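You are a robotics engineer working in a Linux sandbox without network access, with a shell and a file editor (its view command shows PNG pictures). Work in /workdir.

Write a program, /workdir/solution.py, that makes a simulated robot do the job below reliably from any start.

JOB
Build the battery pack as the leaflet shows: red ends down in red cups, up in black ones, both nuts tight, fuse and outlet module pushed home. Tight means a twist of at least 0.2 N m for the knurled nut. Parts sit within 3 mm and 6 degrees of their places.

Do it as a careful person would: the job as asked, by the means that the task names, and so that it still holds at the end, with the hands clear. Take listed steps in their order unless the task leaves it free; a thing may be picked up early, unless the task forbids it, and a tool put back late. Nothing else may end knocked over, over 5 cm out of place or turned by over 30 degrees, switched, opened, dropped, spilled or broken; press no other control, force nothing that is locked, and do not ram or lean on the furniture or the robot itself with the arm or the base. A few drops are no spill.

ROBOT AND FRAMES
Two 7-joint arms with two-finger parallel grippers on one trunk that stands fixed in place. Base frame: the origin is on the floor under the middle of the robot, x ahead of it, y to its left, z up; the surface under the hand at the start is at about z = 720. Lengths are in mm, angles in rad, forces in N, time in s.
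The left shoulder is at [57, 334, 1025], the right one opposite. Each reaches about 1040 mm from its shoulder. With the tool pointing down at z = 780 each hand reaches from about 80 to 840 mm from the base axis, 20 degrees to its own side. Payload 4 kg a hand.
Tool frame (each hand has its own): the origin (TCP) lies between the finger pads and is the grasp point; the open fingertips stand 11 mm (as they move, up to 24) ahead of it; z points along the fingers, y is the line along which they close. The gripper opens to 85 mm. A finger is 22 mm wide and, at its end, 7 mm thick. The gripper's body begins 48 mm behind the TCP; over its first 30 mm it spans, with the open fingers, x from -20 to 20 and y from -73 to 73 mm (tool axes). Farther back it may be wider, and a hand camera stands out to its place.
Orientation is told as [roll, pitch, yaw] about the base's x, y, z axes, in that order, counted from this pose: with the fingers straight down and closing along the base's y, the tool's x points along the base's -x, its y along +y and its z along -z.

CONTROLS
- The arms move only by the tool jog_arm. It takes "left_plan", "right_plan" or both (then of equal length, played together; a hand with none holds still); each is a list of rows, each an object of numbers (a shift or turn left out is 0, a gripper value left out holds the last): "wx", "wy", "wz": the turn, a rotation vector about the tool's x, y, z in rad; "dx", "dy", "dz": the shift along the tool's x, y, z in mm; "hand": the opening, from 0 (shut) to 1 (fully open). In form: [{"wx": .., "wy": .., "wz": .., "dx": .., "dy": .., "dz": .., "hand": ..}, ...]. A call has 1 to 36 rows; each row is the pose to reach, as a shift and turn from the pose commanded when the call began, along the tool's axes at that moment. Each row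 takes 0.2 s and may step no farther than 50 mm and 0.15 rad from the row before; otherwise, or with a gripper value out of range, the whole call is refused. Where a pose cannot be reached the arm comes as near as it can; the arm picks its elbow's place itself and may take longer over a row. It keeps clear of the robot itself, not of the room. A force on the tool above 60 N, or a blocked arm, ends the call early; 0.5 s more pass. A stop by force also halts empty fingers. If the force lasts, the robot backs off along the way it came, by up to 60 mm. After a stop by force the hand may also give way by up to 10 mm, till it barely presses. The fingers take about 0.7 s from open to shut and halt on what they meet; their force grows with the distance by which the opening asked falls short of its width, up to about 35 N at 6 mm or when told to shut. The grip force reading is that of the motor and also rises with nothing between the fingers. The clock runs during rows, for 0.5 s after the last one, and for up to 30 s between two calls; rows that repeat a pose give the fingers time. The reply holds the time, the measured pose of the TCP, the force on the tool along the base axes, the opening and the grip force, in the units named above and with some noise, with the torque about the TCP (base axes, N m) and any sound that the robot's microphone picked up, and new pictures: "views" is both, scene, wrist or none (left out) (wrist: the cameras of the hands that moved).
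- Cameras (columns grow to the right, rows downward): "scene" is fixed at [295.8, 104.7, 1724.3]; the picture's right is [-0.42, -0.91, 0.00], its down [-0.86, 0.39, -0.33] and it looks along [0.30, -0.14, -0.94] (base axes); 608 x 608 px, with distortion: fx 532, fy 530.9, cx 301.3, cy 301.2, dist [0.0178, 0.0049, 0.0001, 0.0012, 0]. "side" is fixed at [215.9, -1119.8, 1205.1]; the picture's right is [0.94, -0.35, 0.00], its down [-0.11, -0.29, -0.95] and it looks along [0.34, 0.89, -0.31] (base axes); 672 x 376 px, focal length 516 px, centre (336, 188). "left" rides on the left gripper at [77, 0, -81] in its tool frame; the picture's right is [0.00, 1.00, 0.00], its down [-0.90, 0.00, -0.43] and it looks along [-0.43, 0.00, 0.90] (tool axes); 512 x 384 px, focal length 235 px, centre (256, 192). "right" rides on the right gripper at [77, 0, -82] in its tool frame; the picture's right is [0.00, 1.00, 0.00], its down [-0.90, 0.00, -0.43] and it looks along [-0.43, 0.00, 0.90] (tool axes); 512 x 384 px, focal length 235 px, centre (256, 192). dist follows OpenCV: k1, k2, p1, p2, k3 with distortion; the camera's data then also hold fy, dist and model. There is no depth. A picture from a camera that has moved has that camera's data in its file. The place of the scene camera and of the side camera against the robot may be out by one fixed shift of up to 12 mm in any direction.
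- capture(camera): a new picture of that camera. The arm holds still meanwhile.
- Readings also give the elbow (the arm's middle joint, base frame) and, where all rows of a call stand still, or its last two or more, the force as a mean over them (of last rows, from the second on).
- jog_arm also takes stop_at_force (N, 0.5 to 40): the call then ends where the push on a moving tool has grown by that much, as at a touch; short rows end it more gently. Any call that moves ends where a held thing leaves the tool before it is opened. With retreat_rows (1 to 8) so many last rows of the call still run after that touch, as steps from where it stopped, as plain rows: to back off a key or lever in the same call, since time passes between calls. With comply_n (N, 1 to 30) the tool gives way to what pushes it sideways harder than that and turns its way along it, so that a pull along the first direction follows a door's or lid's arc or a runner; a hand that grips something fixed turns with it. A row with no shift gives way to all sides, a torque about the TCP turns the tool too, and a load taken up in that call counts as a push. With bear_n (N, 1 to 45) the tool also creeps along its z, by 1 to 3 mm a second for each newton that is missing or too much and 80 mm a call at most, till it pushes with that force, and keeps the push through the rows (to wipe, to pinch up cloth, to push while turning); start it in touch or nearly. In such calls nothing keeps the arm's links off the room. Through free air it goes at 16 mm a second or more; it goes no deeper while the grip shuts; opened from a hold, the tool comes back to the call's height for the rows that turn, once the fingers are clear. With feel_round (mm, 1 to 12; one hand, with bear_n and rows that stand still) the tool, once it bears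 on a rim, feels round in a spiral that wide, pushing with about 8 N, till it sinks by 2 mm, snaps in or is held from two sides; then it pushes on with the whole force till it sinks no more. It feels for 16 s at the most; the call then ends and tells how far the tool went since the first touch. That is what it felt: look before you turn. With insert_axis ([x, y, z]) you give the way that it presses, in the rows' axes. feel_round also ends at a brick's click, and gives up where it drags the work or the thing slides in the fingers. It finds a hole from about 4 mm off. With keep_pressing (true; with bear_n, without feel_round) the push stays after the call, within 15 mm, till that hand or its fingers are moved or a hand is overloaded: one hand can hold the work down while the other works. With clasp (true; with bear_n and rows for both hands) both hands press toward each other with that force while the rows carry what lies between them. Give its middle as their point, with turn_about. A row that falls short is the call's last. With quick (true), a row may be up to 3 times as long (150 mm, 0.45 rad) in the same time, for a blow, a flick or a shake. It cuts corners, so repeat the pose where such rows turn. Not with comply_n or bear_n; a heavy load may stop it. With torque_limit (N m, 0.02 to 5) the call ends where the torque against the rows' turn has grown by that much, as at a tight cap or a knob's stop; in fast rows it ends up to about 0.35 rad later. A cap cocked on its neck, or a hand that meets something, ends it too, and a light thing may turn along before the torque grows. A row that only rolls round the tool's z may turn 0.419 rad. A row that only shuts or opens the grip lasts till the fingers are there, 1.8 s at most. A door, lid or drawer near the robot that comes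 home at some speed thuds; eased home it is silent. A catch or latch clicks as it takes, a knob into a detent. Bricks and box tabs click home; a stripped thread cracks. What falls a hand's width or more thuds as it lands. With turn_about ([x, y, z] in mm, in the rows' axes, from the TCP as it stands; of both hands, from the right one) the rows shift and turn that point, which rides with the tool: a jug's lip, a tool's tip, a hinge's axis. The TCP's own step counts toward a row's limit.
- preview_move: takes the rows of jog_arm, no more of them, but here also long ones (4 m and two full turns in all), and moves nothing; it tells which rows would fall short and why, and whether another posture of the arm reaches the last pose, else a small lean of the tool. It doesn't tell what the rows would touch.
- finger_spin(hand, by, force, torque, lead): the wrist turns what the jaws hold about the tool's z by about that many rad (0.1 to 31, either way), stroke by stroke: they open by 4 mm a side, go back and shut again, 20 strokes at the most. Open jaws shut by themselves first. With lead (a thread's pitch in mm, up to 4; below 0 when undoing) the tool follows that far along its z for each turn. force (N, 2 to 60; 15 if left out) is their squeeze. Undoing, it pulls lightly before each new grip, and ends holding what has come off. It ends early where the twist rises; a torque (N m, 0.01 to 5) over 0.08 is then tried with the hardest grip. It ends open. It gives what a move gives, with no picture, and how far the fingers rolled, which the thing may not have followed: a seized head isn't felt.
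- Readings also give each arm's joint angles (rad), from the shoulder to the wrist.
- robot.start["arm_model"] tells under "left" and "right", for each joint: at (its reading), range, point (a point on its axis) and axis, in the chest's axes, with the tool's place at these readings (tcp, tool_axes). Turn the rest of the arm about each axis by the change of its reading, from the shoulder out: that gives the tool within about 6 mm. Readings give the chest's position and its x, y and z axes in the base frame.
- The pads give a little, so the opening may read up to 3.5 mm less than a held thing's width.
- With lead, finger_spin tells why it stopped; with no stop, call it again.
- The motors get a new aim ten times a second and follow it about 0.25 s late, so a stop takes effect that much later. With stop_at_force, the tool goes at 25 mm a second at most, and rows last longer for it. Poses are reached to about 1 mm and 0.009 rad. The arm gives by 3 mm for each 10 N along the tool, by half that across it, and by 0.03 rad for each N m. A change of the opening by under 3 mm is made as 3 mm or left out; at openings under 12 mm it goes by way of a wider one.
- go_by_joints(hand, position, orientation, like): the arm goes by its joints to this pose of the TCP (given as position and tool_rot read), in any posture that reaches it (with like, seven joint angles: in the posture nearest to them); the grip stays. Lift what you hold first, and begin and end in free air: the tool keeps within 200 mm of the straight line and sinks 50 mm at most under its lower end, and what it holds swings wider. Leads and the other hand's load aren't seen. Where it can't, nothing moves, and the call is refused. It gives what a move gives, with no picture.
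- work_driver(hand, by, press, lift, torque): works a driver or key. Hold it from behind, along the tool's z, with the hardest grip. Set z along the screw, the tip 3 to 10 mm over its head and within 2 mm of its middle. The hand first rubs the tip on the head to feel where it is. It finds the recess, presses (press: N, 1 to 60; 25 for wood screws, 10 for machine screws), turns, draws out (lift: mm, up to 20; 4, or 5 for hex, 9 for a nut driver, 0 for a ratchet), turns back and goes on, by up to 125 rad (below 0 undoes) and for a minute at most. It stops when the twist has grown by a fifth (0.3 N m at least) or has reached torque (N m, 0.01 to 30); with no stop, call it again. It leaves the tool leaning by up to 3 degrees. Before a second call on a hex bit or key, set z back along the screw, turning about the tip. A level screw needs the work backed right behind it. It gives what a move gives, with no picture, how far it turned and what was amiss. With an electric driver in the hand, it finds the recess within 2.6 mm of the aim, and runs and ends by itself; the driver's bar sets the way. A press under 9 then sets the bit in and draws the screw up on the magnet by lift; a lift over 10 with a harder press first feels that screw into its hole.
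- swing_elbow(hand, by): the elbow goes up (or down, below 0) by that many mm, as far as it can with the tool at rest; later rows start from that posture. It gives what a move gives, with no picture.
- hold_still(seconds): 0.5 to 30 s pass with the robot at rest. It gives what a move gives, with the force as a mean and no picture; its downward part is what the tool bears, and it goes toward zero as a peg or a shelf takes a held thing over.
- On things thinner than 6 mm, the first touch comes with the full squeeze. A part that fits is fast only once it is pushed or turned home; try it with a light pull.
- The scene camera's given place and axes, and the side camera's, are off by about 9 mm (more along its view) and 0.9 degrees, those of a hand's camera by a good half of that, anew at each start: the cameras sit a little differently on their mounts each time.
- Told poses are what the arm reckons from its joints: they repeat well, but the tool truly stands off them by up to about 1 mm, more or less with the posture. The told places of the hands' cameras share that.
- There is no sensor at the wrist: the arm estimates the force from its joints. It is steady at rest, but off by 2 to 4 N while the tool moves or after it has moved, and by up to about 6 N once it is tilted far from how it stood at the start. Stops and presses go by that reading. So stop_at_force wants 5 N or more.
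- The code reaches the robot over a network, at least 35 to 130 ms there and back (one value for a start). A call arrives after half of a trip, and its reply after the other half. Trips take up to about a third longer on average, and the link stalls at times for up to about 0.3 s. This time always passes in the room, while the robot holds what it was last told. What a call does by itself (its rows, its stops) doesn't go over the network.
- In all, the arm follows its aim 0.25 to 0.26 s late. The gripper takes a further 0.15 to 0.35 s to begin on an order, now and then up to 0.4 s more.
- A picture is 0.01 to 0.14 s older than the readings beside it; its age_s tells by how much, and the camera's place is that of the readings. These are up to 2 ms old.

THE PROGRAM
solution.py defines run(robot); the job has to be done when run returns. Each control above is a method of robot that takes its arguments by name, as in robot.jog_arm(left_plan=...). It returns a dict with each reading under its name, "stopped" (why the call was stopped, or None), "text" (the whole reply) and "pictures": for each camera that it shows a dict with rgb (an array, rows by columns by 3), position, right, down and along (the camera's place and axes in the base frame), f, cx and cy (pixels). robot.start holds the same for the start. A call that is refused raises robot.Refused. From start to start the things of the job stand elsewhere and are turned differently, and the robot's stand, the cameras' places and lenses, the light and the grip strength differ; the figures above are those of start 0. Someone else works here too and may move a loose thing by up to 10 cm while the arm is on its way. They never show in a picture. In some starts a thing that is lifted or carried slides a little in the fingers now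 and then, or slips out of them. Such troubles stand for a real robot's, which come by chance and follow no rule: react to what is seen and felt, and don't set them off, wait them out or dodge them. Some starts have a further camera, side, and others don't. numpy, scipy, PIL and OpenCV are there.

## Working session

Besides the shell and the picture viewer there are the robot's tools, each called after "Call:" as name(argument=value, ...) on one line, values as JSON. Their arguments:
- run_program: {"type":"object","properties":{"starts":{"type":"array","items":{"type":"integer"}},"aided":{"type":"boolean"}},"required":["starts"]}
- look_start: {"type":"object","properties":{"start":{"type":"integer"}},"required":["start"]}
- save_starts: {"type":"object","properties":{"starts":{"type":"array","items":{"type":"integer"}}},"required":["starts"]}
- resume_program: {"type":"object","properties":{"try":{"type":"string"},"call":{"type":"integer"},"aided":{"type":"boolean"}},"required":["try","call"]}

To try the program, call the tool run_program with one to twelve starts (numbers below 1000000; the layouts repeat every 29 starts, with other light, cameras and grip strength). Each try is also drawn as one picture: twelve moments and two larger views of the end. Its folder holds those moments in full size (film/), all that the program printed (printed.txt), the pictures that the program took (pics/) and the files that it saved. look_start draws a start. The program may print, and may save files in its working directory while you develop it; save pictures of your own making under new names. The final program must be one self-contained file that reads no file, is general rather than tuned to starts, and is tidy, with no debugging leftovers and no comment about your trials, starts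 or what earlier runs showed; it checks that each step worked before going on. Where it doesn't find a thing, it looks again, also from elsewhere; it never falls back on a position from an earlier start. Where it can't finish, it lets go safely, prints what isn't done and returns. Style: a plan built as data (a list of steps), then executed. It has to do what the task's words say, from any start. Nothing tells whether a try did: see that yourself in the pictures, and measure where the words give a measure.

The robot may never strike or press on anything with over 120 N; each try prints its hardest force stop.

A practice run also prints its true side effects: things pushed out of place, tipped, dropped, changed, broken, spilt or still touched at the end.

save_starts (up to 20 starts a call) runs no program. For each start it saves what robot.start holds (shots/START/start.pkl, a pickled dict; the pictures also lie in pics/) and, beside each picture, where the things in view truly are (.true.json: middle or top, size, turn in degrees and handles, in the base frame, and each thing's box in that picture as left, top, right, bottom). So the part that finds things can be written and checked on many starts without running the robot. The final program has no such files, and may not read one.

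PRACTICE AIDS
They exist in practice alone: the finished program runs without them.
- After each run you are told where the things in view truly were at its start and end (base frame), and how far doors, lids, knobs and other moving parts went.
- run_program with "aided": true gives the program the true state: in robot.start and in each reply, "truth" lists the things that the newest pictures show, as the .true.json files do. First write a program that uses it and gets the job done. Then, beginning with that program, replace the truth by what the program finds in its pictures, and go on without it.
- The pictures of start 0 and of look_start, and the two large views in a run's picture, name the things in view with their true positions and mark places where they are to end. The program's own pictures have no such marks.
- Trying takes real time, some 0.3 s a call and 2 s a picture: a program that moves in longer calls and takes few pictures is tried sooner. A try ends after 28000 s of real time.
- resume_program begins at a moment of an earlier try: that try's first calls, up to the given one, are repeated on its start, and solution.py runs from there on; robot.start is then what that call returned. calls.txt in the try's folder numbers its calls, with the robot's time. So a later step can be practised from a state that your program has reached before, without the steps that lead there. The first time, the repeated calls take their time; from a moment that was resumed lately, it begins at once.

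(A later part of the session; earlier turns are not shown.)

```bash
cd /workdir; cat src/35_search.py src/40_scene.py
```

```text
def traces_of(thing, views, others=None, count=5):
    """The thing's traces in the views that show it best."""
    middle = thing.middle
    views = sorted((v for v in views if (middle - v.frame[:3, 3]) @ v.frame[:3, 2] > 20),
                   key=lambda v: norm(middle - v.frame[:3, 3]) * (1 if v.shows(v.project(middle[None]))[0] else 3))
    traces = []
    for view in views:
        trace = Trace(view, thing, others)
        if len(trace.rows) >= 12 and trace.share > 0.1:
            traces.append(trace)
        if len(traces) == count:
            break
    return traces


def climb(thing, traces, trials):
    """Applies that one of some motions which the traces rate highest."""
    thing.pose = trials[sum(trace.weight * trace.rate(trials) for trace in traces).argmax()] @ thing.pose


def merit(scores):
    """One figure for edge and colour agreement."""
    return float(scores[0] * (0.4 + 0.6 * scores[1]))


class Volume:
    """A block of space in voxels: how well each agrees with each colour, over all views that show it.

    Pixels that the `known` solids account for are left out. `floor` gives the height of the floor under points.
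    """

    def __init__(self, views, low, high, step, known=(), floor=None):
        spans = [np.arange(a, b + 1e-6, step) for a, b in zip(low, high)]
        self.low, self.step, self.size = np.array(low, float), step, np.array([len(span) for span in spans])
        self.points = grid(*spans).astype(np.float32)
        masks = [view.unclaimed(known) for view in views]
        filled = np.arange(len(self.points))
        if floor:
            mat, wood = self.mean(views, masks, self.points, [COLOURS.index("mat"), COLOURS.index("wood")])
            filled = np.flatnonzero(mat + wood * (floor(self.points) == TABLE_HEIGHT) < 0.85)
        self.values = np.zeros((len(COLOURS), len(self.points) + 1), np.float32)
        self.values[1:, filled] = self.mean(views, masks, self.points[filled], range(1, len(COLOURS)))

    @staticmethod
    def mean(views, masks, points, colours):
        total, weights = np.zeros((len(colours), len(points)), np.float32), np.full(len(points), 0.3, np.float32)
        for view, mask in zip(views, masks):
            into = inv(view.frame).astype(np.float32)
            local = points @ into[:3, :3].T + into[:3, 3]
            pixels = local[:, :2] * (view.focal / np.maximum(local[:, 2:], 5)) + view.centre.astype(np.float32)
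            seen = np.flatnonzero(sample(mask, pixels, cv2.INTER_NEAREST))
            weight = np.minimum(300 ** 2 / np.einsum("ij,ij->i", local[seen], local[seen]), 1.5)
            weights[seen] += weight
            for row, colour in zip(total, colours):
                row[seen] += weight * sample(view.colours[colour * view.size[1]:][:view.size[1]], pixels[seen])
        return total / weights

    def lookup(self, seeds, offsets, colours):
        """Mean agreement with the colours at some offsets from each of the seed voxels."""
        steps = (offsets / self.step).round().astype(int)
        cells = np.array(np.unravel_index(seeds, self.size))[:, :, None] + steps.T[:, None]
        cells[2] = np.clip(cells[2], 0, self.size[2] - 1)
        inside = ((cells >= 0) & (cells < self.size[:, None, None])).all(0)
        flat = np.where(inside, (cells[0] * self.size[1] + cells[1]) * self.size[2] + cells[2], -1)
        return self.values[colours, flat].mean(1)

    def guesses(self, shape, places, floor=None):
        """Likely poses of a shape, in groups for up to so many places. `floor` gives the height under points."""
        main = np.bincount(shape.skin_colour).argmax()
        stride = 2 if shape.radius > 60 else 1
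        coloured = np.flatnonzero(ndimage.maximum_filter(self.values[main, :-1].reshape(self.size), 3) > 0.3)
        coloured = coloured[(np.array(np.unravel_index(coloured, self.size))[:2] % stride == 0).all(0)]
        found = []
        for rest in shape.rests:
            lying = shape.resting(rest, 0, 0, 0, 0)
            skin = carried(lying, shape.skin)
            core = np.random.default_rng(0).permutation(np.flatnonzero(skin[:, 5] > -0.5))[:int(30 + shape.radius)]
            anchor, colours = skin[core, :3].mean(0), shape.skin_colour[core]
            inner = skin[core, :3] - 1.5 * skin[core, 3:] - anchor
            outer = halo(apply(lying, shape.hull), 1.5 + 1.5 * self.step, anchor[2]) - anchor
            cells, points = coloured, self.points[coloured]
            if floor:
                points[:, 2] = floor(points) + anchor[2]
                level = np.abs(self.points[cells, 2] - points[:, 2]) <= self.step / 2
                cells, points = cells[level], points[level]
            for yaw in shape.yaws(rest, np.clip(np.degrees(stride * self.step / shape.radius), 1.5, 15)):
                spin = turn(Z, yaw)
                best = np.argsort(-self.lookup(cells, apply(spin, inner[:14]), colours[:14]))[:50 * places]
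                scores = (self.lookup(cells[best], apply(spin, inner), colours)
                          - 0.7 * self.lookup(cells[best], apply(spin, outer), main))
                start = spin @ pose(-anchor) @ lying
                found += [(score, point, start) for score, point in zip(scores, points[best]) if score > 0.1]
        return distinct(shape, found, places)


def halo(points, margin, height):
    """Points round the outline that some points have from above, `margin` outside it."""
    rays = circle(1, 0, 2 * np.pi / 24)[:, :3]
    outline = np.vstack([points[(points @ ray).argmax()] + margin * ray for ray in rays])
    outline = np.vstack([outline, outline[:1]])
    run = np.r_[0, np.cumsum(norm(np.diff(outline[:, :2], axis=0), axis=1))]
    at = spaced(0, run[-1], run[-1] / 32)
    return np.c_[np.interp(at, run, outline[:, 0]), np.interp(at, run, outline[:, 1]), 0 * at + height]


def mismatch(shape, A, B):
    """The angle between two orientations of a shape, leaving out the turns that its symmetry hides."""
    if shape.fold == ROUND:
        return angle(A[:3, 2], B[:3, 2])
    relative = A[:3, :3].T @ B[:3, :3]
    trace = max(np.trace(relative), relative[2, 2] - relative[0, 0] - relative[1, 1] if shape.fold == 2 else -1)
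    return float(np.degrees(np.arccos(np.clip((trace - 1) / 2, -1, 1))))


def distinct(shape, found, places, ways=6):
    """Sorts scored guesses into places, and keeps the best few orientations of each."""
    groups, apart = [], max(14.0, 0.6 * np.sort(shape.high - shape.low)[1])
    for score, point, start in sorted(found, key=lambda guess: -guess[0])[:4000]:
        group = next((g for g in groups if abs(g[1][0] - point[0]) < apart and abs(g[1][1] - point[1]) < apart), None)
        if group is None and len(groups) < places:
            groups.append((score, point, [pose(point) @ start]))
        elif group and len(group[2]) < ways and score > 0.6 * group[0]:
            if all(mismatch(shape, start, other) > 35 for other in group[2]):
                group[2].append(pose(point) @ start)
    return [poses for _, _, poses in groups]


# ---------------------------------------------------------------------------
# The scene: where everything is, as far as the pictures have shown it.
# ---------------------------------------------------------------------------

LEAFLET = Shape("leaflet", [box(1, 0, 2, 420, 0, 297, "white")], step=20)
LARGE_PARTS = (BASE, HOLDER, BOARD)
COLOURED_PARTS = (CELL,) * 8 + (RED_LINK, BLUE_LINK, BLACK_LINK, FUSE)
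PALE_PARTS = (SLEEVE, SLEEVE, NUT, NUT, OUTLET)
PARTS = LARGE_PARTS + COLOURED_PARTS + PALE_PARTS
CREDIBLE = 0.4
VIEW_ERROR = np.array([0.6, 0.6, 0.4, 0.04, 0.04, 0.04])
FLAT, LOOSE, PLAY = (4, 4, 0, 0, 0, 10), (4, 4, 4, 6, 6, 10), (0.25, 0.25, 0.1, 0.1, 0.1, 0.15)


def sight_fingers(mount, views):
    """Shifts a camera on its mount until the hand's pads lie where its pictures show them."""
    traces = [Trace(view, Thing(pad_outlines(view.opening)), carried_along=True) for view in views]
    for spans in ((either_way(12, 1.5), either_way(12, 1), either_way(24, 1.5)), (either_way(2, 0.5),) * 3):
        trials = motions(np.eye(4), *spans, [0], [0], [0])
        scores = sum(trace.rate(trace.view.tool @ trials @ inv(trace.view.tool)) for trace in traces[:2])
        mount.pose = inv(trials[scores.argmax()]) @ mount.pose
    adjust(traces, [Freedom([mount], mount.pose, [5, 5, 5, 0.05, 0.05, 0.05])], [2, 1.5])
    for view in views:
        view.cover_hand()
    return traces


def fit(thing, views, others, flat):
    """Fits a guess to the views, `flat` on its floor or in any attitude. Returns its merit."""
    shape = thing.shape
    traces = traces_of(thing, views, others, 4)
    if not traces:
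        return 0.0
    near, swing = either_way(3, 1.5), np.degrees(2 / shape.radius) * np.arange(-2, 3)
    climb(thing, traces, motions(pose(thing.middle), either_way(10, 2.5), either_way(10, 2.5), [0], [0], [0], [0]))
    upright = shape.fold == ROUND and abs(thing.pose[2, 2]) > 0.95
    climb(thing, traces, motions(pose(thing.middle), near, near, [0] if flat else near, [0], [0], [0] if upright else swing))
    if not flat:
        climb(thing, traces, motions(pose(thing.middle), [0], [0], near, 1.5 * swing, 1.5 * swing, [0]))
    freedom = Freedom([thing], pose(thing.middle), FLAT if flat else LOOSE)
    adjust(traces, [freedom], [3, 2, 2])
    traces = traces_of(thing, views, others, 4)
    adjust(traces, [freedom], [1.5])
    return merit(agreement(traces))


class Scene:
    """The mat, the leaflet and the parts whose places are known."""

    def __init__(self):
        self.mat, self.fixtures, self.things, self.pack = None, [], [], []

    def solids(self, *but):
        return self.fixtures + [solid for thing in self.things if thing not in but for solid in thing.solids]

    def one(self, shape):
        return next((thing for thing in self.things if thing.shape is shape), None)

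    def floor(self, points):
        """The height of the mat or the table under some points."""
        on_mat = (np.abs(apply(inv(self.mat.pose), points)[..., :2]) < MAT.high[:2] + 4).all(-1)
        return TABLE_HEIGHT + MAT_THICKNESS * on_mat

    @staticmethod
    def find_mat(views):
        for guess, *_ in Volume(views, (400, -700, 732), (950, 700, 732), 6).guesses(MAT, 1):
            mat = Thing(MAT, shift(z=TABLE_HEIGHT - guess[2, 3]) @ guess @ turn(Z, 0 if guess[0, 0] > 0 else 180))
            for across, along, swing in ((18, 0, 3), (0, 210, 0), (9, 9, 1.5), (0, 120, 0), (6, 6, 1)):
                traces = traces_of(mat, views, None, len(views))
                climb(mat, traces, motions(
                    mat.pose, either_way(across, 3), either_way(along, 3), [0], [0], [0], either_way(swing, 0.5)))
            return mat
        return None

    def find_leaflet(self, views):
        """The solids of the leaflet, which leans back from its foot behind the mat."""
        edge, middle = self.mat.middle[0] + MAT.high[0], self.mat.middle[1]
        volume = Volume(views, (edge + 10, middle - 550, 720.5), (edge + 320, middle + 550, 720.5), 2.5)
        for foot, *_ in volume.guesses(LEAFLET_FOOT, 1):
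            foot = foot @ turn(Z, 0 if foot[0, 0] > 0 else 180) @ shift(-4)
            leaflet = Thing(LEAFLET, foot @ turn(Y, 22))
            traces = traces_of(leaflet, views, None, 10)
            climb(leaflet, traces, motions(
                foot, either_way(4, 1), either_way(12, 3), [0], [0], either_way(9, 1.5), either_way(1, 0.5)))
            adjust(traces, [Freedom([leaflet], foot, [3, 10, 0, 0, 5, 1])], [5, 4, 3, 2])
            return moved(leaflet.pose, [box(10, 0, 20, 424, z, z + 12) for z in range(0, 300, 12)])
        return []

    def calibrate(self, views, pad_traces, rounds):
        """Fits the cameras' mounts, the errors of the views and the things to one another.

        Each round is a reach in pixels and the share of its usual error that a view may have.
        """
        things = [self.mat] + self.things
        traces = [trace for thing in things for trace in traces_of(
            thing, views, Solids(self.solids(thing)[len(self.fixtures):]), 12 if thing.shape.radius > 60 else 4)]
        freedoms = [Freedom([mount], mount.pose, [3, 3, 3, 0.6, 0.6, 0.6]) for mount in {view.mount for view in views}]
        freedoms += [Freedom([thing], pose(thing.middle), LOOSE if thing.askew else FLAT) for thing in things]
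        for reach, share in rounds:
            errors = [Freedom([view.error], np.eye(4), share * VIEW_ERROR, view.error.pose) for view in views]
            adjust(traces + pad_traces, freedoms + errors, [reach])

    def missing(self, shapes):
        left = list(shapes)
        for thing in self.things:
            if thing.shape in left:
                left.remove(thing.shape)
        return left

    def detect(self, views, shapes, low, high, spare, anywhere):
        """Adds those of the shapes that the views show in a block of space: flat on the floor, or `anywhere` in it."""
        volume = Volume(views, low, high, 3.5, self.solids()[1:], self.floor)
        others, found, wanted = Solids(self.solids()), [], list(shapes)
        for shape in dict.fromkeys(shapes):
            for group in volume.guesses(shape, shapes.count(shape) + spare, None if anywhere else self.floor):
                guesses = [Thing(shape, guess) for guess in group]
                scores = [fit(guess, views, others, not anywhere) for guess in guesses]
                found.append((max(scores), guesses[int(np.argmax(scores))]))
        for score, thing in sorted(found, key=lambda entry: -entry[0]):
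            if thing.shape in wanted and score > CREDIBLE / 2:
                others, loose = Solids(self.solids()), Thing(thing.shape, thing.pose)
                better = fit(loose, views, others, False)
                thing.askew = anywhere or better > score + 0.1 and self.propped(loose)
                if thing.askew:
                    score, thing.pose = better, loose.pose
                thing.score = score
                if score > CREDIBLE and others.distance(apply(thing.pose, thing.shape.core)).min() > -1.5:
                    wanted.remove(thing.shape)
                    self.things.append(thing)
        return wanted

    def propped(self, thing):
        """Whether it could be resting on more than one floor."""
        hull = apply(thing.pose, thing.shape.hull)
        edge = np.abs(np.abs(apply(inv(self.mat.pose), hull)[:, :2]) - MAT.high[:2]).min()
        return edge < 3 or Solids(self.solids(thing)[1:]).distance(hull).min() < 3

    def seek(self, views, shapes, low, high):
        """Detects shapes with ever more effort. Returns those that stay missing."""
        for spare, anywhere in ((2, False), (8, False), (6, True)):
            if shapes:
                if spare > 2: print('  again', anywhere, [s.name for s in shapes])
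                shapes = self.detect(views, shapes, low, np.add(high, 90 * anywhere * Z), spare, anywhere)
        return shapes

    def take_in(self, views):
        """Builds the scene from views of the whole mat."""
        pad_traces = [trace for mount in {view.mount for view in views}
                      for trace in sight_fingers(mount, [view for view in views if view.mount is mount])]
        self.mat = self.find_mat(views)
        self.calibrate(views, pad_traces, [(5, 0.02), (5, 0.02), (4, 0.05), (3, 0.1)])
        self.fixtures = self.mat.solids + self.find_leaflet(views)
        x, y, _ = self.mat.middle
        self.detect(views, LARGE_PARTS, (x - 190, y - 420, 737), (x + 190, y + 420, 762), 1, True)
        self.calibrate(views, pad_traces, [(4, 0.05), (3, 0.1), (3, 0.2), (2, 0.4)])
        for shapes in (COLOURED_PARTS, PALE_PARTS):
            self.seek(views, shapes, (x - 182, y - 470, 723), (x + 270, y + 480, 779))
        self.calibrate(views, pad_traces, [(2, 0.4), (2, 0.5), (1.5, 0.5)])
        self.pack = [self.one(BASE)]
        for thing in (self.one(HOLDER), self.one(BOARD)):
            self.fixtures += moved(shift(z=-8) @ thing.pose, [box(0, 0, 50, 140, 0, 7.5)])

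    def follow(self, view, things, spread, others=(), load=None, slack=None):
        """Corrects the pose of some things, as one, from a new view. Returns its merit.

        `others` are further solids in the way; `load` is what the hand holds, within the freedom `slack`.
        """
        def traces():
            hiding = list(others) + (moved(view.hand @ load.pose, load.shape.solids) if load else [])
            made = [Trace(view, thing, Solids(self.solids(thing) + hiding)) for thing in things]
            return [trace for trace in made if len(trace.rows) >= 10]

        frame, seen = pose(np.mean([thing.middle for thing in things], 0)), traces()
        if not seen:
            return 0.0
        near, swing = either_way(6, 1.5), either_way(2, 1) * 40 / max(thing.shape.radius for thing in things)
        trials = motions(frame, near, near, [0], [0], [0], swing)
        scores = sum(len(trace.rows) * trace.rate(trials) for trace in seen)
        if scores.max() > 1.15 * scores[len(scores) // 2]:
            for thing in things:
                thing.pose = trials[scores.argmax()] @ thing.pose
            seen = traces()
        freedoms = [Freedom([view.error], np.eye(4), VIEW_ERROR), Freedom(things, frame, spread)]
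        freedoms += [Freedom([thing], pose(thing.middle), PLAY) for thing in things[1:]]
        carried_traces = [Trace(view, load, Solids(self.solids() + list(others)), True)] if load else []
        adjust(seen + carried_traces, freedoms + [slack] * bool(load), [3, 2, 1.5, 1.5])
        return merit(np.average([trace.agreement() for trace in seen], 0, [len(trace.rows) for trace in seen]))

    def gone(self, view):
        """The loose things that a view should show well, and does not."""
        for thing in self.things:
            local = apply(inv(view.frame), thing.middle)
            if thing not in self.pack and norm(local) < 330 and local[2] > 0.7 * norm(local):
                trace = Trace(view, thing, Solids(self.solids(thing)))
                if trace.share > 0.7 and trace.agreement()[1] < 0.25 and merit(trace.agreement()) < 0.12:
                    yield thing
```

```bash
cd /workdir; cat src/45_relief.py src/50_arms.py
```

```text
# ---------------------------------------------------------------------------
# Room for the hand: the scene as a map of heights.
# ---------------------------------------------------------------------------

@functools.cache
def hand_points(opening):
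    """Points on the fingers and on the rest of a hand, in its tool frame."""
    solids = gripper(opening)
    fingers = [solid_hull(solid, 6) for solid in solids[:2]] + [solid_hull(solid, 10) for solid in solids[2:6]]
    return np.vstack(fingers), np.vstack([solid_hull(solid, 15 if i < 5 else 24) for i, solid in enumerate(solids[6:])])


class Relief:
    """The heights of some solids over the table, on a grid of 1 mm."""

    LOW, SIZE = np.array([360, -780]), (800, 1560)

    def __init__(self, solids):
        self.layers, hulls = {}, [solid_hull(solid, 4 if solid.round else 1000) for solid in solids]
        self.patches = sorted(
            ((float(hull[:, 2].max()), cv2.convexHull((8 * (hull[:, :2] - self.LOW)[:, ::-1]).round().astype(np.int32)))
             for hull in hulls), key=lambda patch: patch[0])

    def heights(self, points, margin):
        """The greatest height within `margin` of each point."""
        if margin not in self.layers:
            layer = self.layers[margin] = np.full(self.SIZE, TABLE_HEIGHT, np.float32)
            for top, outline in self.patches:
                cv2.fillConvexPoly(layer, outline, top, shift=3)
                if margin:
                    cv2.polylines(layer, [outline], True, top, 2 * margin, shift=3)
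        x, y = (np.clip(points[..., i] - (self.LOW[i] - 0.5), 0, self.SIZE[i] - 1).astype(np.int32) for i in (0, 1))
        return self.layers[margin][x, y]

    def excess(self, poses, points, margin):
        """How far each pose would have to rise for the points that it carries to clear the relief by `margin` sideways."""
        rises = [np.zeros(0)]
        for start in range(0, len(poses), 300):
            some = poses[start:start + 300].astype(np.float32)
            world = points.astype(np.float32) @ some[:, :3, :3].transpose(0, 2, 1) + some[:, None, :3, 3]
            rises.append((self.heights(world, margin) - world[..., 2]).max(1))
        return np.concatenate(rises)

    def crowding(self, tools, width):
        """What it costs to stand at each tool pose and shut on, or open from, that width: infinite without room."""
        shut, ajar, wide = (hand_points(round(width + more)) for more in (0, 6, 12))
        costs = np.zeros(len(tools))
        for points, margin, gap_below, price in (
            (ajar[0], 1, 1.0, np.inf), (shut[0], 0, 1.0, np.inf), (wide[1], 6, 5, np.inf),
            (ajar[0], 3, 0.5, 1.0), (wide[0], 4, 0.5, 0.7), (wide[1], 16, 12, 0.7),
        ):
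            live = np.flatnonzero(np.isfinite(costs))
            costs[live[self.excess(tools[live], points, margin) > -gap_below]] += price
        return costs

    def slack(self, tool, width, most):
        """How much wider than a width the fingers can open there."""
        roomy = (more for more in range(most, 6, -2) if self.excess(tool[None], hand_points(round(width + more))[0], 3)[0] < 0)
        return next(roomy, 6)


# ---------------------------------------------------------------------------
# The arms, and moving them.
# ---------------------------------------------------------------------------

DOWN = turn(Y, 180)
FULL_OPENING = 85.0
REACH = 729.0
ROW_SHIFT, ROW_TURN = 65.0, 13.0
HAND_BALLS = np.array([[0, 0, 5, 30], [0, 0, -50, 70], [0, 0, -120, 60], [80, 0, -120, 50], [0, 0, -210, 55], [0, 0, -300, 55]])


class Trouble(Exception):
    """A move or a check went wrong; the step may be tried again."""


def facing(heading, tilt):
    """A tool that leans from straight down toward a heading, with its camera on that side."""
    return turn(Z, heading) @ turn(Y, -tilt) @ DOWN @ turn(Z, 180)


def camera_pose(picture):
    axes = np.c_[picture["right"], picture["down"], picture["along"]]
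    return pose(picture["position"], Rotation.from_matrix(axes).as_matrix())


def signed_angle(a, b, axis):
    return np.arctan2((np.cross(a, b) * axis).sum(-1), (a * b).sum(-1))


class Arm:
    """One arm: its build, its readings, the pose that it was last told, and what it holds."""

    def __init__(self, name, start):
        self.name, self.side = name, 1 if name == "left" else -1
        self.error, self.load, self.width = np.eye(4), None, None
        self.read(start)
        self.aim = self.told
        self.told_mount = inv(self.told) @ camera_pose(start["pictures"][name])
        self.mount = Thing(None, self.told_mount)
        model, straight, points = start["arm_model"][name], np.eye(4), []
        for at, point, axis in zip(model["at"], model["point"], model["axis"]):
            points.append(apply(straight, point))
            straight = straight @ about(point, turn(axis, -np.degrees(at)))
        chest = pose(start["chest position"], np.transpose(start["chest axes"]))
        self.shoulder = apply(chest, np.r_[points[0][:2], points[1][2]])
        self.upper, self.fore, self.hand = np.diff([p[2] for p in points[1::2] + [apply(straight, model["tcp"])]])

    def read(self, reply):
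        axes = Rotation.from_euler("xyz", reply[self.name + "_tool_rot"]).as_matrix()
        self.told = pose(reply[self.name + "_position"], axes) @ DOWN
        self.opening, self.force = reply[self.name + "_opening"], np.array(reply[self.name + "_force"])
        self.joints, self.elbow = np.array(reply[self.name + "_joint angles"]), np.array(reply[self.name + "_elbow"])

    @property
    def tool(self):
        """Where the tool truly stands, going by the last look."""
        return self.told @ self.error

    @property
    def target(self):
        """Where the tool is truly held to."""
        return self.aim @ self.error

    def spans(self, tools):
        """From the shoulder to the wrist, for some tool poses."""
        return tools[..., :3, 3] - self.hand * tools[..., :3, 2] - self.shoulder

    def swivel(self):
        """How far the elbow has swung from its highest place, in degrees."""
        out = unit(self.spans(self.told))
        return angle(np.cross(out, Z), np.cross(out, self.elbow - self.shoulder))

    def posture(self, tools):
        """With the elbow up: the wrist's distance, its bend, and the turns of the joints before and after the bend."""
        span = self.spans(tools)
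        distance, out = norm(span, axis=-1), unit(span)
        along = (self.upper ** 2 - self.fore ** 2 + distance[..., None] ** 2) / (2 * distance[..., None])
        hinge = unit(np.cross(Z, out))
        forearm = unit(span - along * out - np.sqrt(np.maximum(self.upper ** 2 - along ** 2, 0)) * np.cross(out, hinge))
        pointing = tools[..., :3, 2]
        bend = unit(np.cross(forearm, pointing))
        bend *= np.where((bend * hinge).sum(-1, keepdims=True) < -0.5, -1, 1)
        return (distance, np.arccos(np.clip((forearm * pointing).sum(-1), -1, 1)),
                signed_angle(hinge, bend, forearm), signed_angle(-bend, tools[..., :3, 1], pointing))

    def strain(self, tools):
        """What it costs to take each tool pose: infinite where the arm cannot."""
        distance, bend, _, roll = self.posture(tools)
        roll = np.abs(roll)
        cost = ramp(distance, 685, REACH) ** 2 + 0.1 * roll + 1.5 * ramp(roll, 1.9, 2.7) + 2 * ramp(bend, 1.7, 2.0)
        return np.where((distance < REACH) & (distance > 320) & (roll < 2.75) & (bend < 2.0), cost, np.inf)

    def within_reach(self, tool):
        """The tool pose, leant about its TCP as far as the arm needs it."""
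        inward = self.shoulder - tool[:3, 3]
        most = (inward @ inward + self.hand ** 2 - REACH ** 2) / (2 * norm(inward) * self.hand)
        lean = angle(-tool[:3, 2], inward) - np.degrees(np.arccos(np.clip(most, -1, 1)))
        return about(tool[:3, 3], turn(np.cross(-tool[:3, 2], inward), max(lean, 0))) @ tool

    def windings(self, goal):
        """The extra turns with which the tool can roll to a pose, the one that suits the last joint first."""
        def last_joint(extra):
            _, _, before, after = self.posture(between(self.target, goal, np.linspace(0, 1, 25), extra))
            total = np.unwrap(before + after)
            return abs(self.side * (self.joints[4] + self.joints[6]) + total[-1] - total[0] - before[-1])

        return sorted((0, 1, -1), key=last_joint)[:2]

    def bulk(self, opening):
        """Points on the hand and its load, in the tool frame."""
        load = [apply(self.load.pose, self.load.shape.hull[::3])] if self.load else []
        return np.vstack([*hand_points(2 * round(opening / 2)), *load])

    def looking_at(self, point, distance, attitude):
        """The pose of a tool in that attitude whose camera looks at a point from that distance."""
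        return self.within_reach(pose(point - apply(attitude @ self.told_mount, distance * Z)) @ attitude)

    @property
    def rest(self):
        return shift(480, self.side * 430, 960) @ facing(-self.side * 20, 0)


def stretch(A, B, most_shift, most_turn=6.0, extra=0):
    """Row poses from A to B."""
    fine = between(A, B, np.linspace(0, 1, 5), extra)
    distance, degrees = np.sum([gap(a, b) for a, b in zip(fine, fine[1:])], 0)
    count = max(1, int(np.ceil(max(distance / most_shift, degrees / most_turn))))
    return list(between(A, B, np.arange(1, count + 1) / count, extra))


def nearest_approach(paths):
    """How near two hands come on paths of equal length."""
    a, b = (np.array([apply(tool, HAND_BALLS[:, :3]) for tool in path]) for path in paths)
    return (norm(a[:, :, None] - b[:, None], axis=-1) - HAND_BALLS[:, 3] - HAND_BALLS[:, 3:]).min()


class Body:
    """Both arms, and all calls to the robot."""

    def __init__(self, robot):
        self.robot, self.arms = robot, [Arm(name, robot.start) for name in ("left", "right")]

    def other(self, arm):
        return self.arms[arm is self.arms[0]]

    def call(self, control, **arguments):
        try:
            reply = getattr(self.robot, control)(**arguments)
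        except self.robot.Refused as refusal:
            raise Trouble(f"{control} was refused: {refusal}") from None
        if "left_position" in reply:
            for arm in self.arms:
                arm.read(reply)
        return reply

    def work(self, arm, control, **arguments):
        """Calls a control that moves an arm to a pose of its own choosing."""
        reply = self.call(control, hand=arm.name, **arguments)
        arm.aim = arm.told
        return reply

    @staticmethod
    def rows(arm, path, openings=()):
        rows, before = [], np.zeros(3)
        for tool, opening in itertools.zip_longest(path, openings):
            move = untwist(inv(arm.aim) @ tool @ inv(arm.error))
            move[3:] = before = min((move[3:], move[3:] - 2 * np.pi * unit(move[3:])), key=lambda w: norm(w - before))
            rows.append(dict(zip(("dx", "dy", "dz", "wx", "wy", "wz"), move.tolist())))
            if opening is not None:
                rows[-1]["hand"] = float(np.clip(opening / FULL_OPENING, 0, 1))
        return rows

    def play(self, paths, openings=None, **options):
        """Moves the arms through row poses. With options, the caller expects a touch; else a stop is trouble."""
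        free, openings = not set(options) - {"quick"}, openings or {}
        while True:
            plans = {arm: self.rows(arm, path, openings.get(arm, ())) for arm, path in paths.items()}
            turned = np.max([[norm([row["wx"], row["wy"], row["wz"]]) for row in plan] for plan in plans.values()], 0)
            count = int(min([36, len(turned), *np.flatnonzero(turned > 3.6)]))
            reply = self.call("jog_arm", **{arm.name + "_plan": plan[:count] for arm, plan in plans.items()}, **options)
            for arm, path in paths.items():
                wanted = path[count - 1] @ inv(arm.error)
                reached = not reply["stopped"] and max(gap(wanted, arm.told)) < 3 and not options.get("bear_n")
                arm.aim = between(wanted, arm.told, [0.4 if free else 0])[0] if reached else arm.told
            if any(arm.load and arm.opening < arm.width - 5.5 for arm in self.arms):
                raise Trouble("the part slipped out of the fingers")
            if free and reply["stopped"]:
                raise Trouble(reply["stopped"])
            if reply["stopped"] or count == len(turned):
                return reply
            paths = {arm: path[count:] for arm, path in paths.items()}
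            openings = {arm: values[count:] for arm, values in openings.items()}

    def glide(self, arm, goal, step=30.0, **options):
        """A short, straight move."""
        return self.play({arm: stretch(arm.target, goal, step)}, **options)

    def grip(self, arm, opening):
        self.call("jog_arm", **{arm.name + "_plan": [{"hand": float(np.clip(opening / FULL_OPENING, 0, 1))}]})

    def look(self, arm):
        picture = self.call("capture", camera=arm.name)["pictures"][arm.name]
        arm.told = camera_pose(picture) @ inv(arm.told_mount)
        return View(picture, arm.mount, arm.told, arm.opening)

    @staticmethod
    def course(arm, goal, opening, relief, extra):
        """Row poses and openings that take a hand up, over all that is in the way, and down to a pose."""
        start, opening = arm.target, arm.opening if opening is None else opening
        over = between(start, goal, np.linspace(0, 1, 31), extra)
        rises = relief.excess(over, arm.bulk(max(opening, arm.opening)), 16) + 16
        level = (over[:, 2, 3] + rises)[rises > 0].max(initial=0)
        first, last = (shift(z=max(level - tool[2, 3], 0)) @ tool for tool in (start, goal))
        up = stretch(start, first, 40) if first[2, 3] > start[2, 3] else []
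        if up and gap(start, up[0])[0] > 15:
            up.insert(0, shift(z=8) @ start)
        down = stretch(last, goal, 40) if last[2, 3] > goal[2, 3] else []
        path = up + stretch(first, last, ROW_SHIFT, ROW_TURN, extra) + down
        openings = [None] * len(up) + [None if arm.load else opening] * (len(path) - len(up))
        return [arm.within_reach(tool) for tool in path], openings, len(up)

    def travel(self, goals, relief):
        """Takes hands to poses in free air; `goals` has a pose and an opening for each. An idle hand makes way."""
        goals = dict(goals)
        arm, other = next(iter(goals)), self.other(next(iter(goals)))
        if other not in goals:
            path = between(arm.target, goals[arm][0], np.linspace(0, 1, 9))
            if nearest_approach([path, [other.target] * 9]) < 130:
                goals[other] = other.rest, None
        for each in goals:
            if each.swivel() > 45:
                self.work(each, "swing_elbow", by=300)
        for extras in itertools.product(*(each.windings(goal) for each, (goal, _) in goals.items())):
            courses = {each: self.course(each, *goals[each], relief, extra) for each, extra in zip(goals, extras)}
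            paths, openings = self.timed(courses)
            thinned = {each: path[::-1][::1 + len(path) // 37][::-1] for each, path in paths.items()}
            preview = self.call("preview_move", **{each.name + "_plan": self.rows(each, thinned[each]) for each in paths})
            if "fall short" not in preview["text"]:
                self.play(paths, openings, quick=True)
                break
        else:
            for each in reversed(goals):
                self.detour(each, *goals[each], relief)
        for each, (goal, opening) in goals.items():
            if max(gap(each.tool, each.within_reach(goal))) > 6:
                raise Trouble(f"the {each.name} hand did not get there")
            if opening is not None and abs(each.opening - opening) > 3:
                self.grip(each, opening)

    @staticmethod
    def timed(courses):
        """Paths and openings of equal length, in which the first hand waits for as long as the other is in its way."""
        for wait in range(0, 40, 2):
            waits = dict(zip(courses, (wait, 0)))
            length = max(waits[arm] + len(path) for arm, (path, _, _) in courses.items())
            paths = {arm: ([arm.target] * waits[arm] + path + path[-1:] * length)[:length]
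                     for arm, (path, _, _) in courses.items()}
            if len(paths) == 1 or nearest_approach(paths.values()) > min(
                    40, *(nearest_approach([[path[i]] for path in paths.values()]) - 10 for i in (0, -1))):
                break
        return paths, {arm: ([None] * waits[arm] + values + [None] * length)[:length]
                       for arm, (_, values, _) in courses.items()}

    def detour(self, arm, goal, opening, relief):
        """Goes to a pose by the joints, well above everything, where rows cannot get there."""
        level = max(relief.excess(tool[None], arm.bulk(FULL_OPENING), 120)[0] + tool[2, 3] for tool in (arm.target, goal))
        first, last = (arm.within_reach(shift(z=np.clip(level + 70 - tool[2, 3], 0, 170)) @ tool) for tool in (arm.target, goal))
        self.play({arm: [arm.within_reach(tool) for tool in stretch(arm.target, shift(z=first[2, 3] - arm.target[2, 3]) @ arm.target, 30)]})
        self.work(arm, "go_by_joints", position=last[:3, 3].tolist(), like=arm.joint_angles(last),
                  orientation=Rotation.from_matrix((last @ DOWN)[:3, :3]).as_euler("xyz").tolist())
        if opening is not None:
            self.grip(arm, opening)
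        self.glide(arm, arm.within_reach(goal))
```

```bash
cd /workdir; cat dev/lib.py dev/t8.py dev/kin2.py dev/base.py dev/e4.py; cat dev/sheet.py; ls runs
```

```text
import sys,pickle,glob,json,time
sys.path.insert(0,'/workdir/dev')
from sheet import sheet
exec(compile(''.join(open(f).read() for f in sorted(glob.glob('/workdir/src/*.py'))),'/workdir/dev/all.py','exec'))
open('/workdir/dev/all.py','w').write(''.join(open(f).read() for f in sorted(glob.glob('/workdir/src/*.py'))))
np.set_printoptions(precision=2,suppress=True,linewidth=220)
R0=np.diag([-1.,1,-1])
def toolpose(rd,h): return pose(rd[h+'_position'],Rotation.from_euler('xyz',rd[h+'_tool_rot']).as_matrix()@R0)
def campose(p): return pose(p['position'],Rotation.from_matrix(np.c_[p['right'],p['down'],p['along']]).as_matrix())
def load(run,tags=None):
    L=[p for p in pickle.load(open(f'/workdir/runs/{run}/log.pkl','rb')) if p['cam'] in('left','right') and (tags is None or p['tag'] in tags)]
    M={}; V=[]
    for p in L:
        h=p['cam']; t=toolpose(p['read'],h)
        if h not in M: M[h]=Thing(None,inv(t)@campose(p)); M[h].told=M[h].pose
        v=View(p,M[h],campose(p)@inv(M[h].told),p['read'][h+'_opening']); v.rgb=p['rgb']; v.hand=h; v.tag=p['tag']; V.append(v)
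    return V,M
def truth(s):
    out=[]
    for c in('scene','side','left','right'):
        for t in json.load(open(f'/workdir/shots/{s}/pics/000_{c}.true.json'))['things']:
            if not any(t['centre']==o['centre'] for o in out): out.append(t)
    return out
def draw(view,traces,scale=2,crop=False,mask=False,pad=20):
    im=cv2.resize(view.rgb,None,fx=scale,fy=scale,interpolation=cv2.INTER_CUBIC); U=[]
    if mask: m=cv2.resize(view.free,None,fx=scale,fy=scale,interpolation=cv2.INTER_NEAREST); im[cv2.Canny(m*255,50,100)>0]=(0,255,255)
    for t in traces:
        if t.view is not view: continue
        u=(t.laid()[1]+.5)*scale-.5; U.append(u)
        for q in u:
            x,y=int(round(q[0])),int(round(q[1]))
            if x>0 and y>0: im[y:y+1+(scale>2),x:x+1+(scale>2)]=(255,0,255)
    if crop and U and len(np.vstack(U)):
        u=np.vstack(U); lo=np.maximum(u.min(0)-pad,0).astype(int); hi=(u.max(0)+pad).astype(int); im=im[lo[1]:hi[1],lo[0]:hi[0]]
    return im
from lib import *
ims=[]
for s in eval(sys.argv[1]):
    run='006_start%d'%s; V,M=load(run); t0=time.time(); S=Scene(); S.take_in(V); T=truth(s)
    print(s,'t %.1f'%(time.time()-t0),'missing',[x.name for x in S.missing(PARTS)])
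    out=[]; R=pickle.load(open("mounts.pkl","rb"))
    for t in S.things:
        d=min(T,key=lambda o:norm(np.array(o['centre'])-t.middle)); e=norm(np.array(d['centre'])-t.middle)
        tilt=angle(t.pose[:3,2],Z)
        out.append('%s %.2f%s%s'%(t.shape.name[:3],t.score,(' e%.0f'%e if e>1.8 else '') if e<15 else ' @%s'%t.middle.round().astype(int),' tilt%.0f(%s)'%(tilt,d['tilt'] if e<15 else '') if tilt>1 or (e<15 and d['tilt']) else ''))
    print('   ',' | '.join(out))
    pickle.dump([(t.shape.name,t.pose) for t in S.things],open('scene%d.pkl'%s,'wb'))
def mz(a):
    c,s,o,l=np.cos(a),np.sin(a),np.zeros_like(a),np.ones_like(a)
    return np.stack([c,-s,o,s,c,o,o,o,l],-1).reshape(np.shape(a)+(3,3))
def my(a):
    c,s,o,l=np.cos(a),np.sin(a),np.zeros_like(a),np.ones_like(a)
    return np.stack([c,o,s,o,l,o,-s,o,c],-1).reshape(np.shape(a)+(3,3))
def skew(a): return np.array([[0,-a[2],a[1]],[a[2],0,-a[0]],[-a[1],a[0],0]])
class Kin:
    def __init__(s,start,h):
        m=start['arm_model'][h]; C=np.array(start['chest axes']).T; o=np.array(start['chest position'])
        s.at=np.array(m['at']); s.lim=np.array(m['range']); s.pt=np.array(m['point'])@C.T+o
        s.ax=np.array(m['axis'])@C.T; s.ax/=np.linalg.norm(s.ax,axis=1)[:,None]
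        s.tcp=C@m['tcp']+o; s.R=Rot.from_matrix(C@np.array(m['tool_axes']).T).as_matrix()
        s.K=[skew(a) for a in s.ax]; s.K2=[k@k for k in s.K]
        t,s.Rz,P,A=s.fk(np.zeros(7))
        s.sg=np.sign(A.sum(1)); s.S=np.r_[P[0,:2],P[1,2]]; s.L=np.diff([P[1,2],P[3,2],P[5,2],t[2]])
    def fk(s,q):
        R=np.eye(3); t=np.zeros(3); P=np.zeros((7,3)); A=np.zeros((7,3))
        for i,d in enumerate(q-s.at):
            P[i]=R@s.pt[i]+t; A[i]=R@s.ax[i]
            R=R@(np.eye(3)+np.sin(d)*s.K[i]+(1-np.cos(d))*s.K2[i]); t=P[i]-R@s.pt[i]
        return R@s.tcp+t,R@s.R,P,A
    def stretch(s,p,R): return np.linalg.norm(p-s.L[2]*R[:,2]-s.S)
    def ik(s,p,R,near=None):
        w=p-s.L[2]*R[:,2]-s.S; d=np.linalg.norm(w); a,b=s.L[:2]
        if d>a+b-3: return None
        sw=np.radians(np.arange(-70,71,10.)); u=w/d; up=np.array([0,0,1.])-u[2]*u; up/=np.linalg.norm(up); sd=np.cross(u,up)
        k=(a*a-b*b+d*d)/(2*d); E=k*u+np.sqrt(a*a-k*k)*(np.cos(sw)[:,None]*up+np.sin(sw)[:,None]*sd)
        a1=np.arctan2(E[:,1],E[:,0]); a2=np.arccos(E[:,2]/a); M=mz(a1)@my(a2)
        f=np.einsum('nji,nj->ni',M,w-E); a3=np.arctan2(f[:,1],f[:,0]); a4=np.arccos(np.clip(f[:,2]/b,-1,1))
        N=(M@mz(a3)@my(a4)).transpose(0,2,1)@R@s.Rz.T
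        a5=np.arctan2(N[:,1,2],N[:,0,2]); a6=np.arccos(np.clip(N[:,2,2],-1,1)); a7=np.arctan2(N[:,2,1],-N[:,2,0])
        q=np.stack([a1,a2,a3,a4,a5,a6,a7],1); q=np.vstack([q,q*[1,1,1,1,1,-1,1]+[0,0,0,0,np.pi,0,np.pi]]); sw=np.r_[sw,sw]
        q=(q*s.sg+np.pi)%(2*np.pi)-np.pi
        mg=np.minimum(q-s.lim[:,0],s.lim[:,1]-q); mg[:,3]=1; mg=mg.min(1)
        c=sw**2+8*np.maximum(0.4-mg,0)+1e3*(mg<0.06)+.3*q[:,4]**2
        if near is not None: c=c+0.3*np.abs(q-near).max(1)
        i=c.argmin()
        return q[i] if c[i]<1e3 else None
def gj(b,K,h,p,R):
    q=K[h].ik(np.array(p,float),R,np.array(b.last[h+'_joint angles']))
    if q is None: print('NO IK',h,np.round(p),K[h].stretch(np.array(p,float),R)); return None
    t0=b.last['clock']; q0=np.array(b.last[h+'_joint angles'])
    try: r=b.call('go_by_joints',hand=h,position=[float(x) for x in p],orientation=Rot.from_matrix(R@R0.T).as_euler('xyz').tolist(),like=q.tolist())
    except b.r.Refused as e: print('REFUSED',e); return None
    t,Q=b.pose(h)
    print(h,'gj',np.round(p),'err',np.round(t-p,1),np.round(np.degrees(Rot.from_matrix(Q@R.T).as_rotvec()),2),'q',q.round(2),'dq',np.round(r[h+'_joint angles']-q,2),'move %.1f dt %.1f'%(np.abs(q-q0).max(),r['clock']-t0))
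    return r
def tool(head,tilt,flip=False):
    # tool leaning by tilt, pointing toward heading head; camera behind (or ahead with flip)
    return Rz(head)@Ry(-tilt)@R0@(Rz(180) if flip else np.eye(3))
def lookpose(target,dist,R):
    c=np.array(target)-dist*(R@np.array([-0.43,0,0.9])); return c-R@np.array([77,0,-81.])
import numpy as np, pickle, time
from scipy.spatial.transform import Rotation as Rot
R0=np.diag([-1.,1.,-1.])
def Rz(a): return Rot.from_euler('z',a,degrees=True).as_matrix()
def Ry(a): return Rot.from_euler('y',a,degrees=True).as_matrix()
def Rx(a): return Rot.from_euler('x',a,degrees=True).as_matrix()
LOG=open('log.txt','w')
def print(*a):
    LOG.write(' '.join(map(str,a))+'\n'); LOG.flush()
class B:
    def __init__(s,robot):
        s.r=robot; s.last=robot.start; s.log=[]
    def pose(s,h):
        return np.array(s.last[h+'_position'],float), Rot.from_euler('xyz',s.last[h+'_tool_rot']).as_matrix()@R0
    def call(s,name,**k):
        t=time.time()
        r=getattr(s.r,name)(**k)
        if 'left_position' in r: s.last=r
        if r.get('stopped'): print('STOP',name,r['stopped'])
        return r
    def rows(s,h,p,R,step=40,rstep=0.14,hand=None,n=None):
        p0,Ra=s.pose(h); d=Ra.T@(np.array(p,float)-p0); w=Rot.from_matrix(Ra.T@R).as_rotvec()
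        n=n or max(1,int(np.ceil(max(np.linalg.norm(d)/step,np.linalg.norm(w)/rstep))))
        out=[]
        for i in range(1,n+1):
            f=i/n; row=dict(zip(('dx','dy','dz','wx','wy','wz'),map(float,np.r_[d*f,w*f])))
            if hand is not None: row['hand']=hand/85
            out.append(row)
        return out
    def go(s,h,p,R=None,step=40,hand=None,**k):
        if R is None: R=s.pose(h)[1]
        r=s.call('jog_arm',**{h+'_plan':s.rows(h,p,R,step,hand=hand)},**k)
        q,Q=s.pose(h)
        print(h,'go',np.round(p,1),'err',np.round(q-p,1),np.round(np.degrees(Rot.from_matrix(Q@R.T).as_rotvec()),2),'F',r[h+'_force'],'open',r[h+'_opening'],'t',r['clock'])
        return r
    def grip(s,h,mm):
        r=s.call('jog_arm',**{h+'_plan':[{'hand':mm/85}]})
        print(h,'grip',mm,r[h+'_opening'],r[h+'_finger_force'])
        return r
    def shot(s,cam,tag=''):
        r=s.call('capture',camera=cam); p=dict(r['pictures'][cam]); p['tag']=tag; p['cam']=cam
        p['read']={k:v for k,v in s.last.items() if k not in('pictures','arm_model')}
        s.log.append(p); return p
    def save(s,name='log.pkl'):
        pickle.dump(s.log,open(name,'wb'))
def run(robot):
    np.set_printoptions(suppress=True,linewidth=200)
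    b=B(robot); t00=time.time(); K={h:Kin(robot.start,h) for h in('left','right')}
    def timed(f,*a,**k):
        t=time.time(); c=b.last['clock']; r=f(*a,**k); print('  real %.1f sim %.1f'%(time.time()-t,b.last['clock']-c),f.__name__); return r
    def look(h,target,dist,head,tilt,flip):
        R=tool(head,tilt,flip); r=timed(gj,b,K,h,lookpose(target,dist,R),R)
        if r: timed(b.call,'hold_still',seconds=0.5); timed(b.shot,h,'survey')
    timed(gj,b,K,'left',[420,420,1000],R0)
    for h,s,mid in(('right',-1,-50),('left',1,-50)):
        for x,y,d,head,tilt,flip in((620,330,330,0,0,0),(660,90,330,-25,5,0),(690,190,330,-90,12,0),(740,110,330,-25,25,1),(760,340,330,0,25,1),(570,250,310,0,20,1)):
            look(h,[x,mid+s*y,732],d,head*s,tilt,flip)
        if h=='right': timed(gj,b,K,'right',[420,-480,1000],tool(0,10,1))
    timed(b.shot,'scene','scene')
    b.save(); print(time.time()-t00)
import sys,pickle,numpy as np,cv2
def sheet(ims,cols,path,scale=1,labels=None):
    h=max(i.shape[0] for i in ims); w=max(i.shape[1] for i in ims)
    rows=-(-len(ims)//cols); W=np.zeros((int(rows*h*scale)+1,int(cols*w*scale)+1,3),np.uint8)
    for k,im in enumerate(ims):
        im=cv2.resize(im,None,fx=scale,fy=scale,interpolation=cv2.INTER_CUBIC) if scale!=1 else im.copy()
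        if labels: cv2.putText(im,str(labels[k]),(3,16),0,0.55,(255,255,0),2)
        y=int(k//cols*h*scale);x=int(k%cols*w*scale); W[y:y+im.shape[0],x:x+im.shape[1]]=im[:W.shape[0]-y,:W.shape[1]-x]
    cv2.imwrite(path,W[...,::-1])
if __name__=='__main__':
    L=pickle.load(open(sys.argv[1],'rb')); idx=eval(sys.argv[2]); cols=int(sys.argv[3]); sc=float(sys.argv[4])
    crop=eval(sys.argv[5]) if len(sys.argv)>5 else None
    ims=[L[i]['rgb'] for i in idx]
    if crop: ims=[i[crop[1]:crop[3],crop[0]:crop[2]] for i in ims]
    sheet(ims,cols,'/workdir/v/s.png',sc,[f"{i} {L[i].get('tag','')}" for i in idx])
003_start0
004_start1
004_start10
004_start21
004_start6
005_start1
005_start2
005_start21
006_start0
006_start1
006_start13
006_start14
006_start16
006_start17
006_start2
006_start21
006_start3
006_start4
006_start8
006_start9
007_start0
```

View /workdir/start0/pics/000_scene.png

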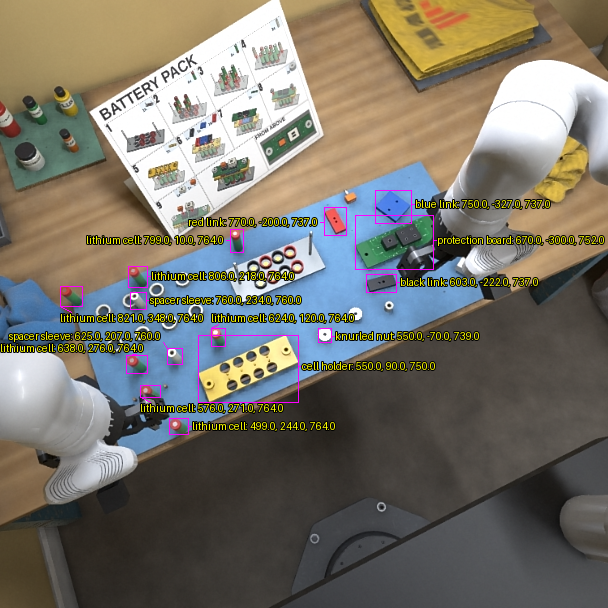

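```bash
cd /workdir/dev; sed -i 's/v.hand=h; /v.name=h; /' lib.py; python t8.py "(0,1)"; ls ../runs/006_start0; cat ../runs/006_start0/log.txt | head -50
```

```text
  again False ['cell']
0 t 15.6 missing []
    hol 0.73 | boa 0.62 | bas 0.62 @[719 -40 788] | bla 0.84 | red 0.84 | blu 0.83 | cel 0.72 | cel 0.71 | cel 0.70 | cel 0.69 | cel 0.66 | cel 0.61 | cel 0.61 tilt90(90) | fus 0.50 @[ 812 -252  740] tilt90() | cel 0.59 | sle 0.83 | sle 0.80 | nut 0.77 @[ 562 -143  740] | out 0.76 @[ 558 -391  747] | nut 0.70
1 t 15.5 missing []
    boa 0.73 | hol 0.69 | bas 0.63 @[721 -90 788] | red 0.89 | blu 0.85 | bla 0.81 | cel 0.76 | fus 0.67 @[ 855 -378  728] tilt90() | cel 0.67 | cel 0.67 | cel 0.64 | cel 0.62 | cel 0.62 | cel 0.57 | cel 0.55 | sle 0.83 | nut 0.83 @[ 551 -180  740] | sle 0.79 | nut 0.77 | out 0.55 @[ 893 -311  735] tilt180()
calls.txt
film
film.png
log.pkl
log.txt
pics
printed.txt
solution.py
left gj [ 420  420 1000] err [-0.1  0.   0. ] [-0.11  0.11 -0.23] q [-1.22  0.65 -1.6   1.79  0.66  1.41  2.64] dq [ 0.05  0.03  0.05 -0.03  0.03 -0.01  0.01] move 0.6 dt 2.2
  real 8.2 sim 2.2 gj
right gj [ 555. -380.  948.] err [ 0.1 -0.5  0.3] [-0.23  0.06  0.  ] q [-0.74  0.82 -1.24  1.47  0.78  1.4   2.61] dq [ 0.03  0.01  0.05 -0.03 -0.   -0.01  0.02] move 0.4 dt 1.7
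  real 5.0 sim 1.7 gj
  real 2.3 sim 1.0 call
  real 1.6 sim 0.0 shot
right gj [ 584. -175.  942.] err [ 0.3  0.3 -0.2] [-0.06 -0.14  0.2 ] q [-0.31  0.86 -1.2   1.4   0.83  1.33  2.69] dq [ 0.02  0.03 -0.   -0.02  0.03  0.   -0.  ] move 0.4 dt 1.9
  real 5.8 sim 1.9 gj
  real 4.9 sim 1.0 call
  real 1.9 sim 0.0 shot
right gj [ 690. -348.  930.] err [-0.4  0.3  0.2] [-0.03 -0.11  0.1 ] q [-0.13  0.89  0.    0.87 -0.21  1.42 -1.41] dq [-0.   -0.    0.    0.01  0.   -0.01  0.  ] move 4.1 dt 12.5
  real 36.2 sim 12.5 gj
  real 4.1 sim 1.0 call
  real 2.4 sim 0.0 shot
right gj [ 711. -174.  955.] err [-0.3  0.4 -0.1] [ 0.13  0.21 -0.17] q [ 0.04  0.66 -0.27  1.33  0.1   0.74  0.16] dq [ 0.    0.01  0.   -0.01 -0.    0.   -0.  ] move 1.6 dt 5.3
  real 13.6 sim 5.3 gj
  real 4.7 sim 1.0 call
  real 1.8 sim 0.0 shot
right gj [ 728. -390.  955.] err [-0.  -0.2 -0.4] [ 0.   -0.1   0.21] q [-0.11  0.64  0.    1.34 -0.07  0.73  0.15] dq [-0.01 -0.   -0.01  0.    0.   -0.    0.01] move 0.3 dt 1.6
  real 5.1 sim 1.6 gj
  real 3.0 sim 1.0 call
  real 1.4 sim 0.0 shot
right gj [ 555. -300.  937.] err [-0.2  0.1  0.4] [-0.   -0.4  -0.21] q [ 0.08  0.34  0.    1.89  0.05  0.56 -0.11] dq [ 0.01 -0.    0.01  0.01 -0.01 -0.01  0.  ] move 0.5 dt 2.2
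  real 6.6 sim 2.2 gj
  real 4.2 sim 1.0 call
  real 1.4 sim 0.0 shot
right gj [ 420 -480 1000] err [-0.1 -0.4  0.2] [-0.23 -0.2   0.05] q [-0.46  0.14  0.    1.88 -0.09  0.97  0.5 ] dq [ 0.06 -0.    0.08  0.01 -0.01 -0.    0.02] move 0.6 dt 2.6
  real 9.4 sim 2.6 gj
left gj [555. 280. 948.] err [ 0.  -0.2 -0.3] [ 0.    0.11 -0.11] q [-0.39  0.65 -0.84  1.47  0.5   1.24  2.63] dq [ 0.01  0.02  0.01 -0.02  0.01 -0.    0.  ] move 0.8 dt 2.7
  real 9.7 sim 2.7 gj
  real 4.8 sim 1.1 call
  real 1.6 sim 0.0 shot
left gj [584.  75. 942.] err [0.7 0.5 0.4] [ 0.01  0.01 -0.1 ] q [ 0.    0.82 -0.95  1.25  0.69  1.3   2.66] dq [ 0.02  0.02  0.02 -0.03  0.   -0.    0.01] move 0.4 dt 2.5
  real 8.1 sim 2.5 gj
  real 2.7 sim 1.0 call
  real 2.1 sim 0.0 shot
left gj [690. 248. 930.] err [-0.4  0.   0.3] [-0.2  -0.11 -0.04] q [ 0.03  0.87  0.    0.9  -0.21  1.37 -1.55] dq [ 0.01 -0.    0.04  0.01 -0.03  0.    0.02] move 4.2 dt 13.7
  real 42.2 sim 13.7 gj
  real 4.2 sim 1.0 call
  real 2.3 sim 0.0 shot
left gj [711.  74. 955.] err [ 0.1 -0.3  0.1] [ 0.1  -0.15  0.17] q [ 0.23  0.72 -0.25  1.22  0.2   0.79 -0.06] dq [-0.    0.01 -0.   -0.01  0.01 -0.   -0.01] move 1.5 dt 5.1
  real 17.1 sim 5.1 gj
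  real 5.0 sim 1.0 call
  real 1.6 sim 0.0 shot
left gj [728. 290. 955.] err [-0.5  0.1  0. ] [ 0.1  -0.1   0.07] q [ 0.07  0.64  0.    1.35  0.05  0.72 -0.1 ] dq [-0. -0. -0.  0.  0. -0. -0.] move 0.3 dt 1.6
  real 5.9 sim 1.6 gj
  real 2.8 sim 1.0 call
  real 1.5 sim 0.0 shot
left gj [555. 200. 937.] err [ 0.2 -0.4  0.1] [ 0.11 -0.4   0.13] q [ 0.32  0.38  0.    1.82  0.19  0.61 -0.46] dq [ 0.01 -0.    0.01  0.01  0.   -0.01 -0.  ] move 0.5 dt 2.0
  real 7.1 sim 2.0 gj
```

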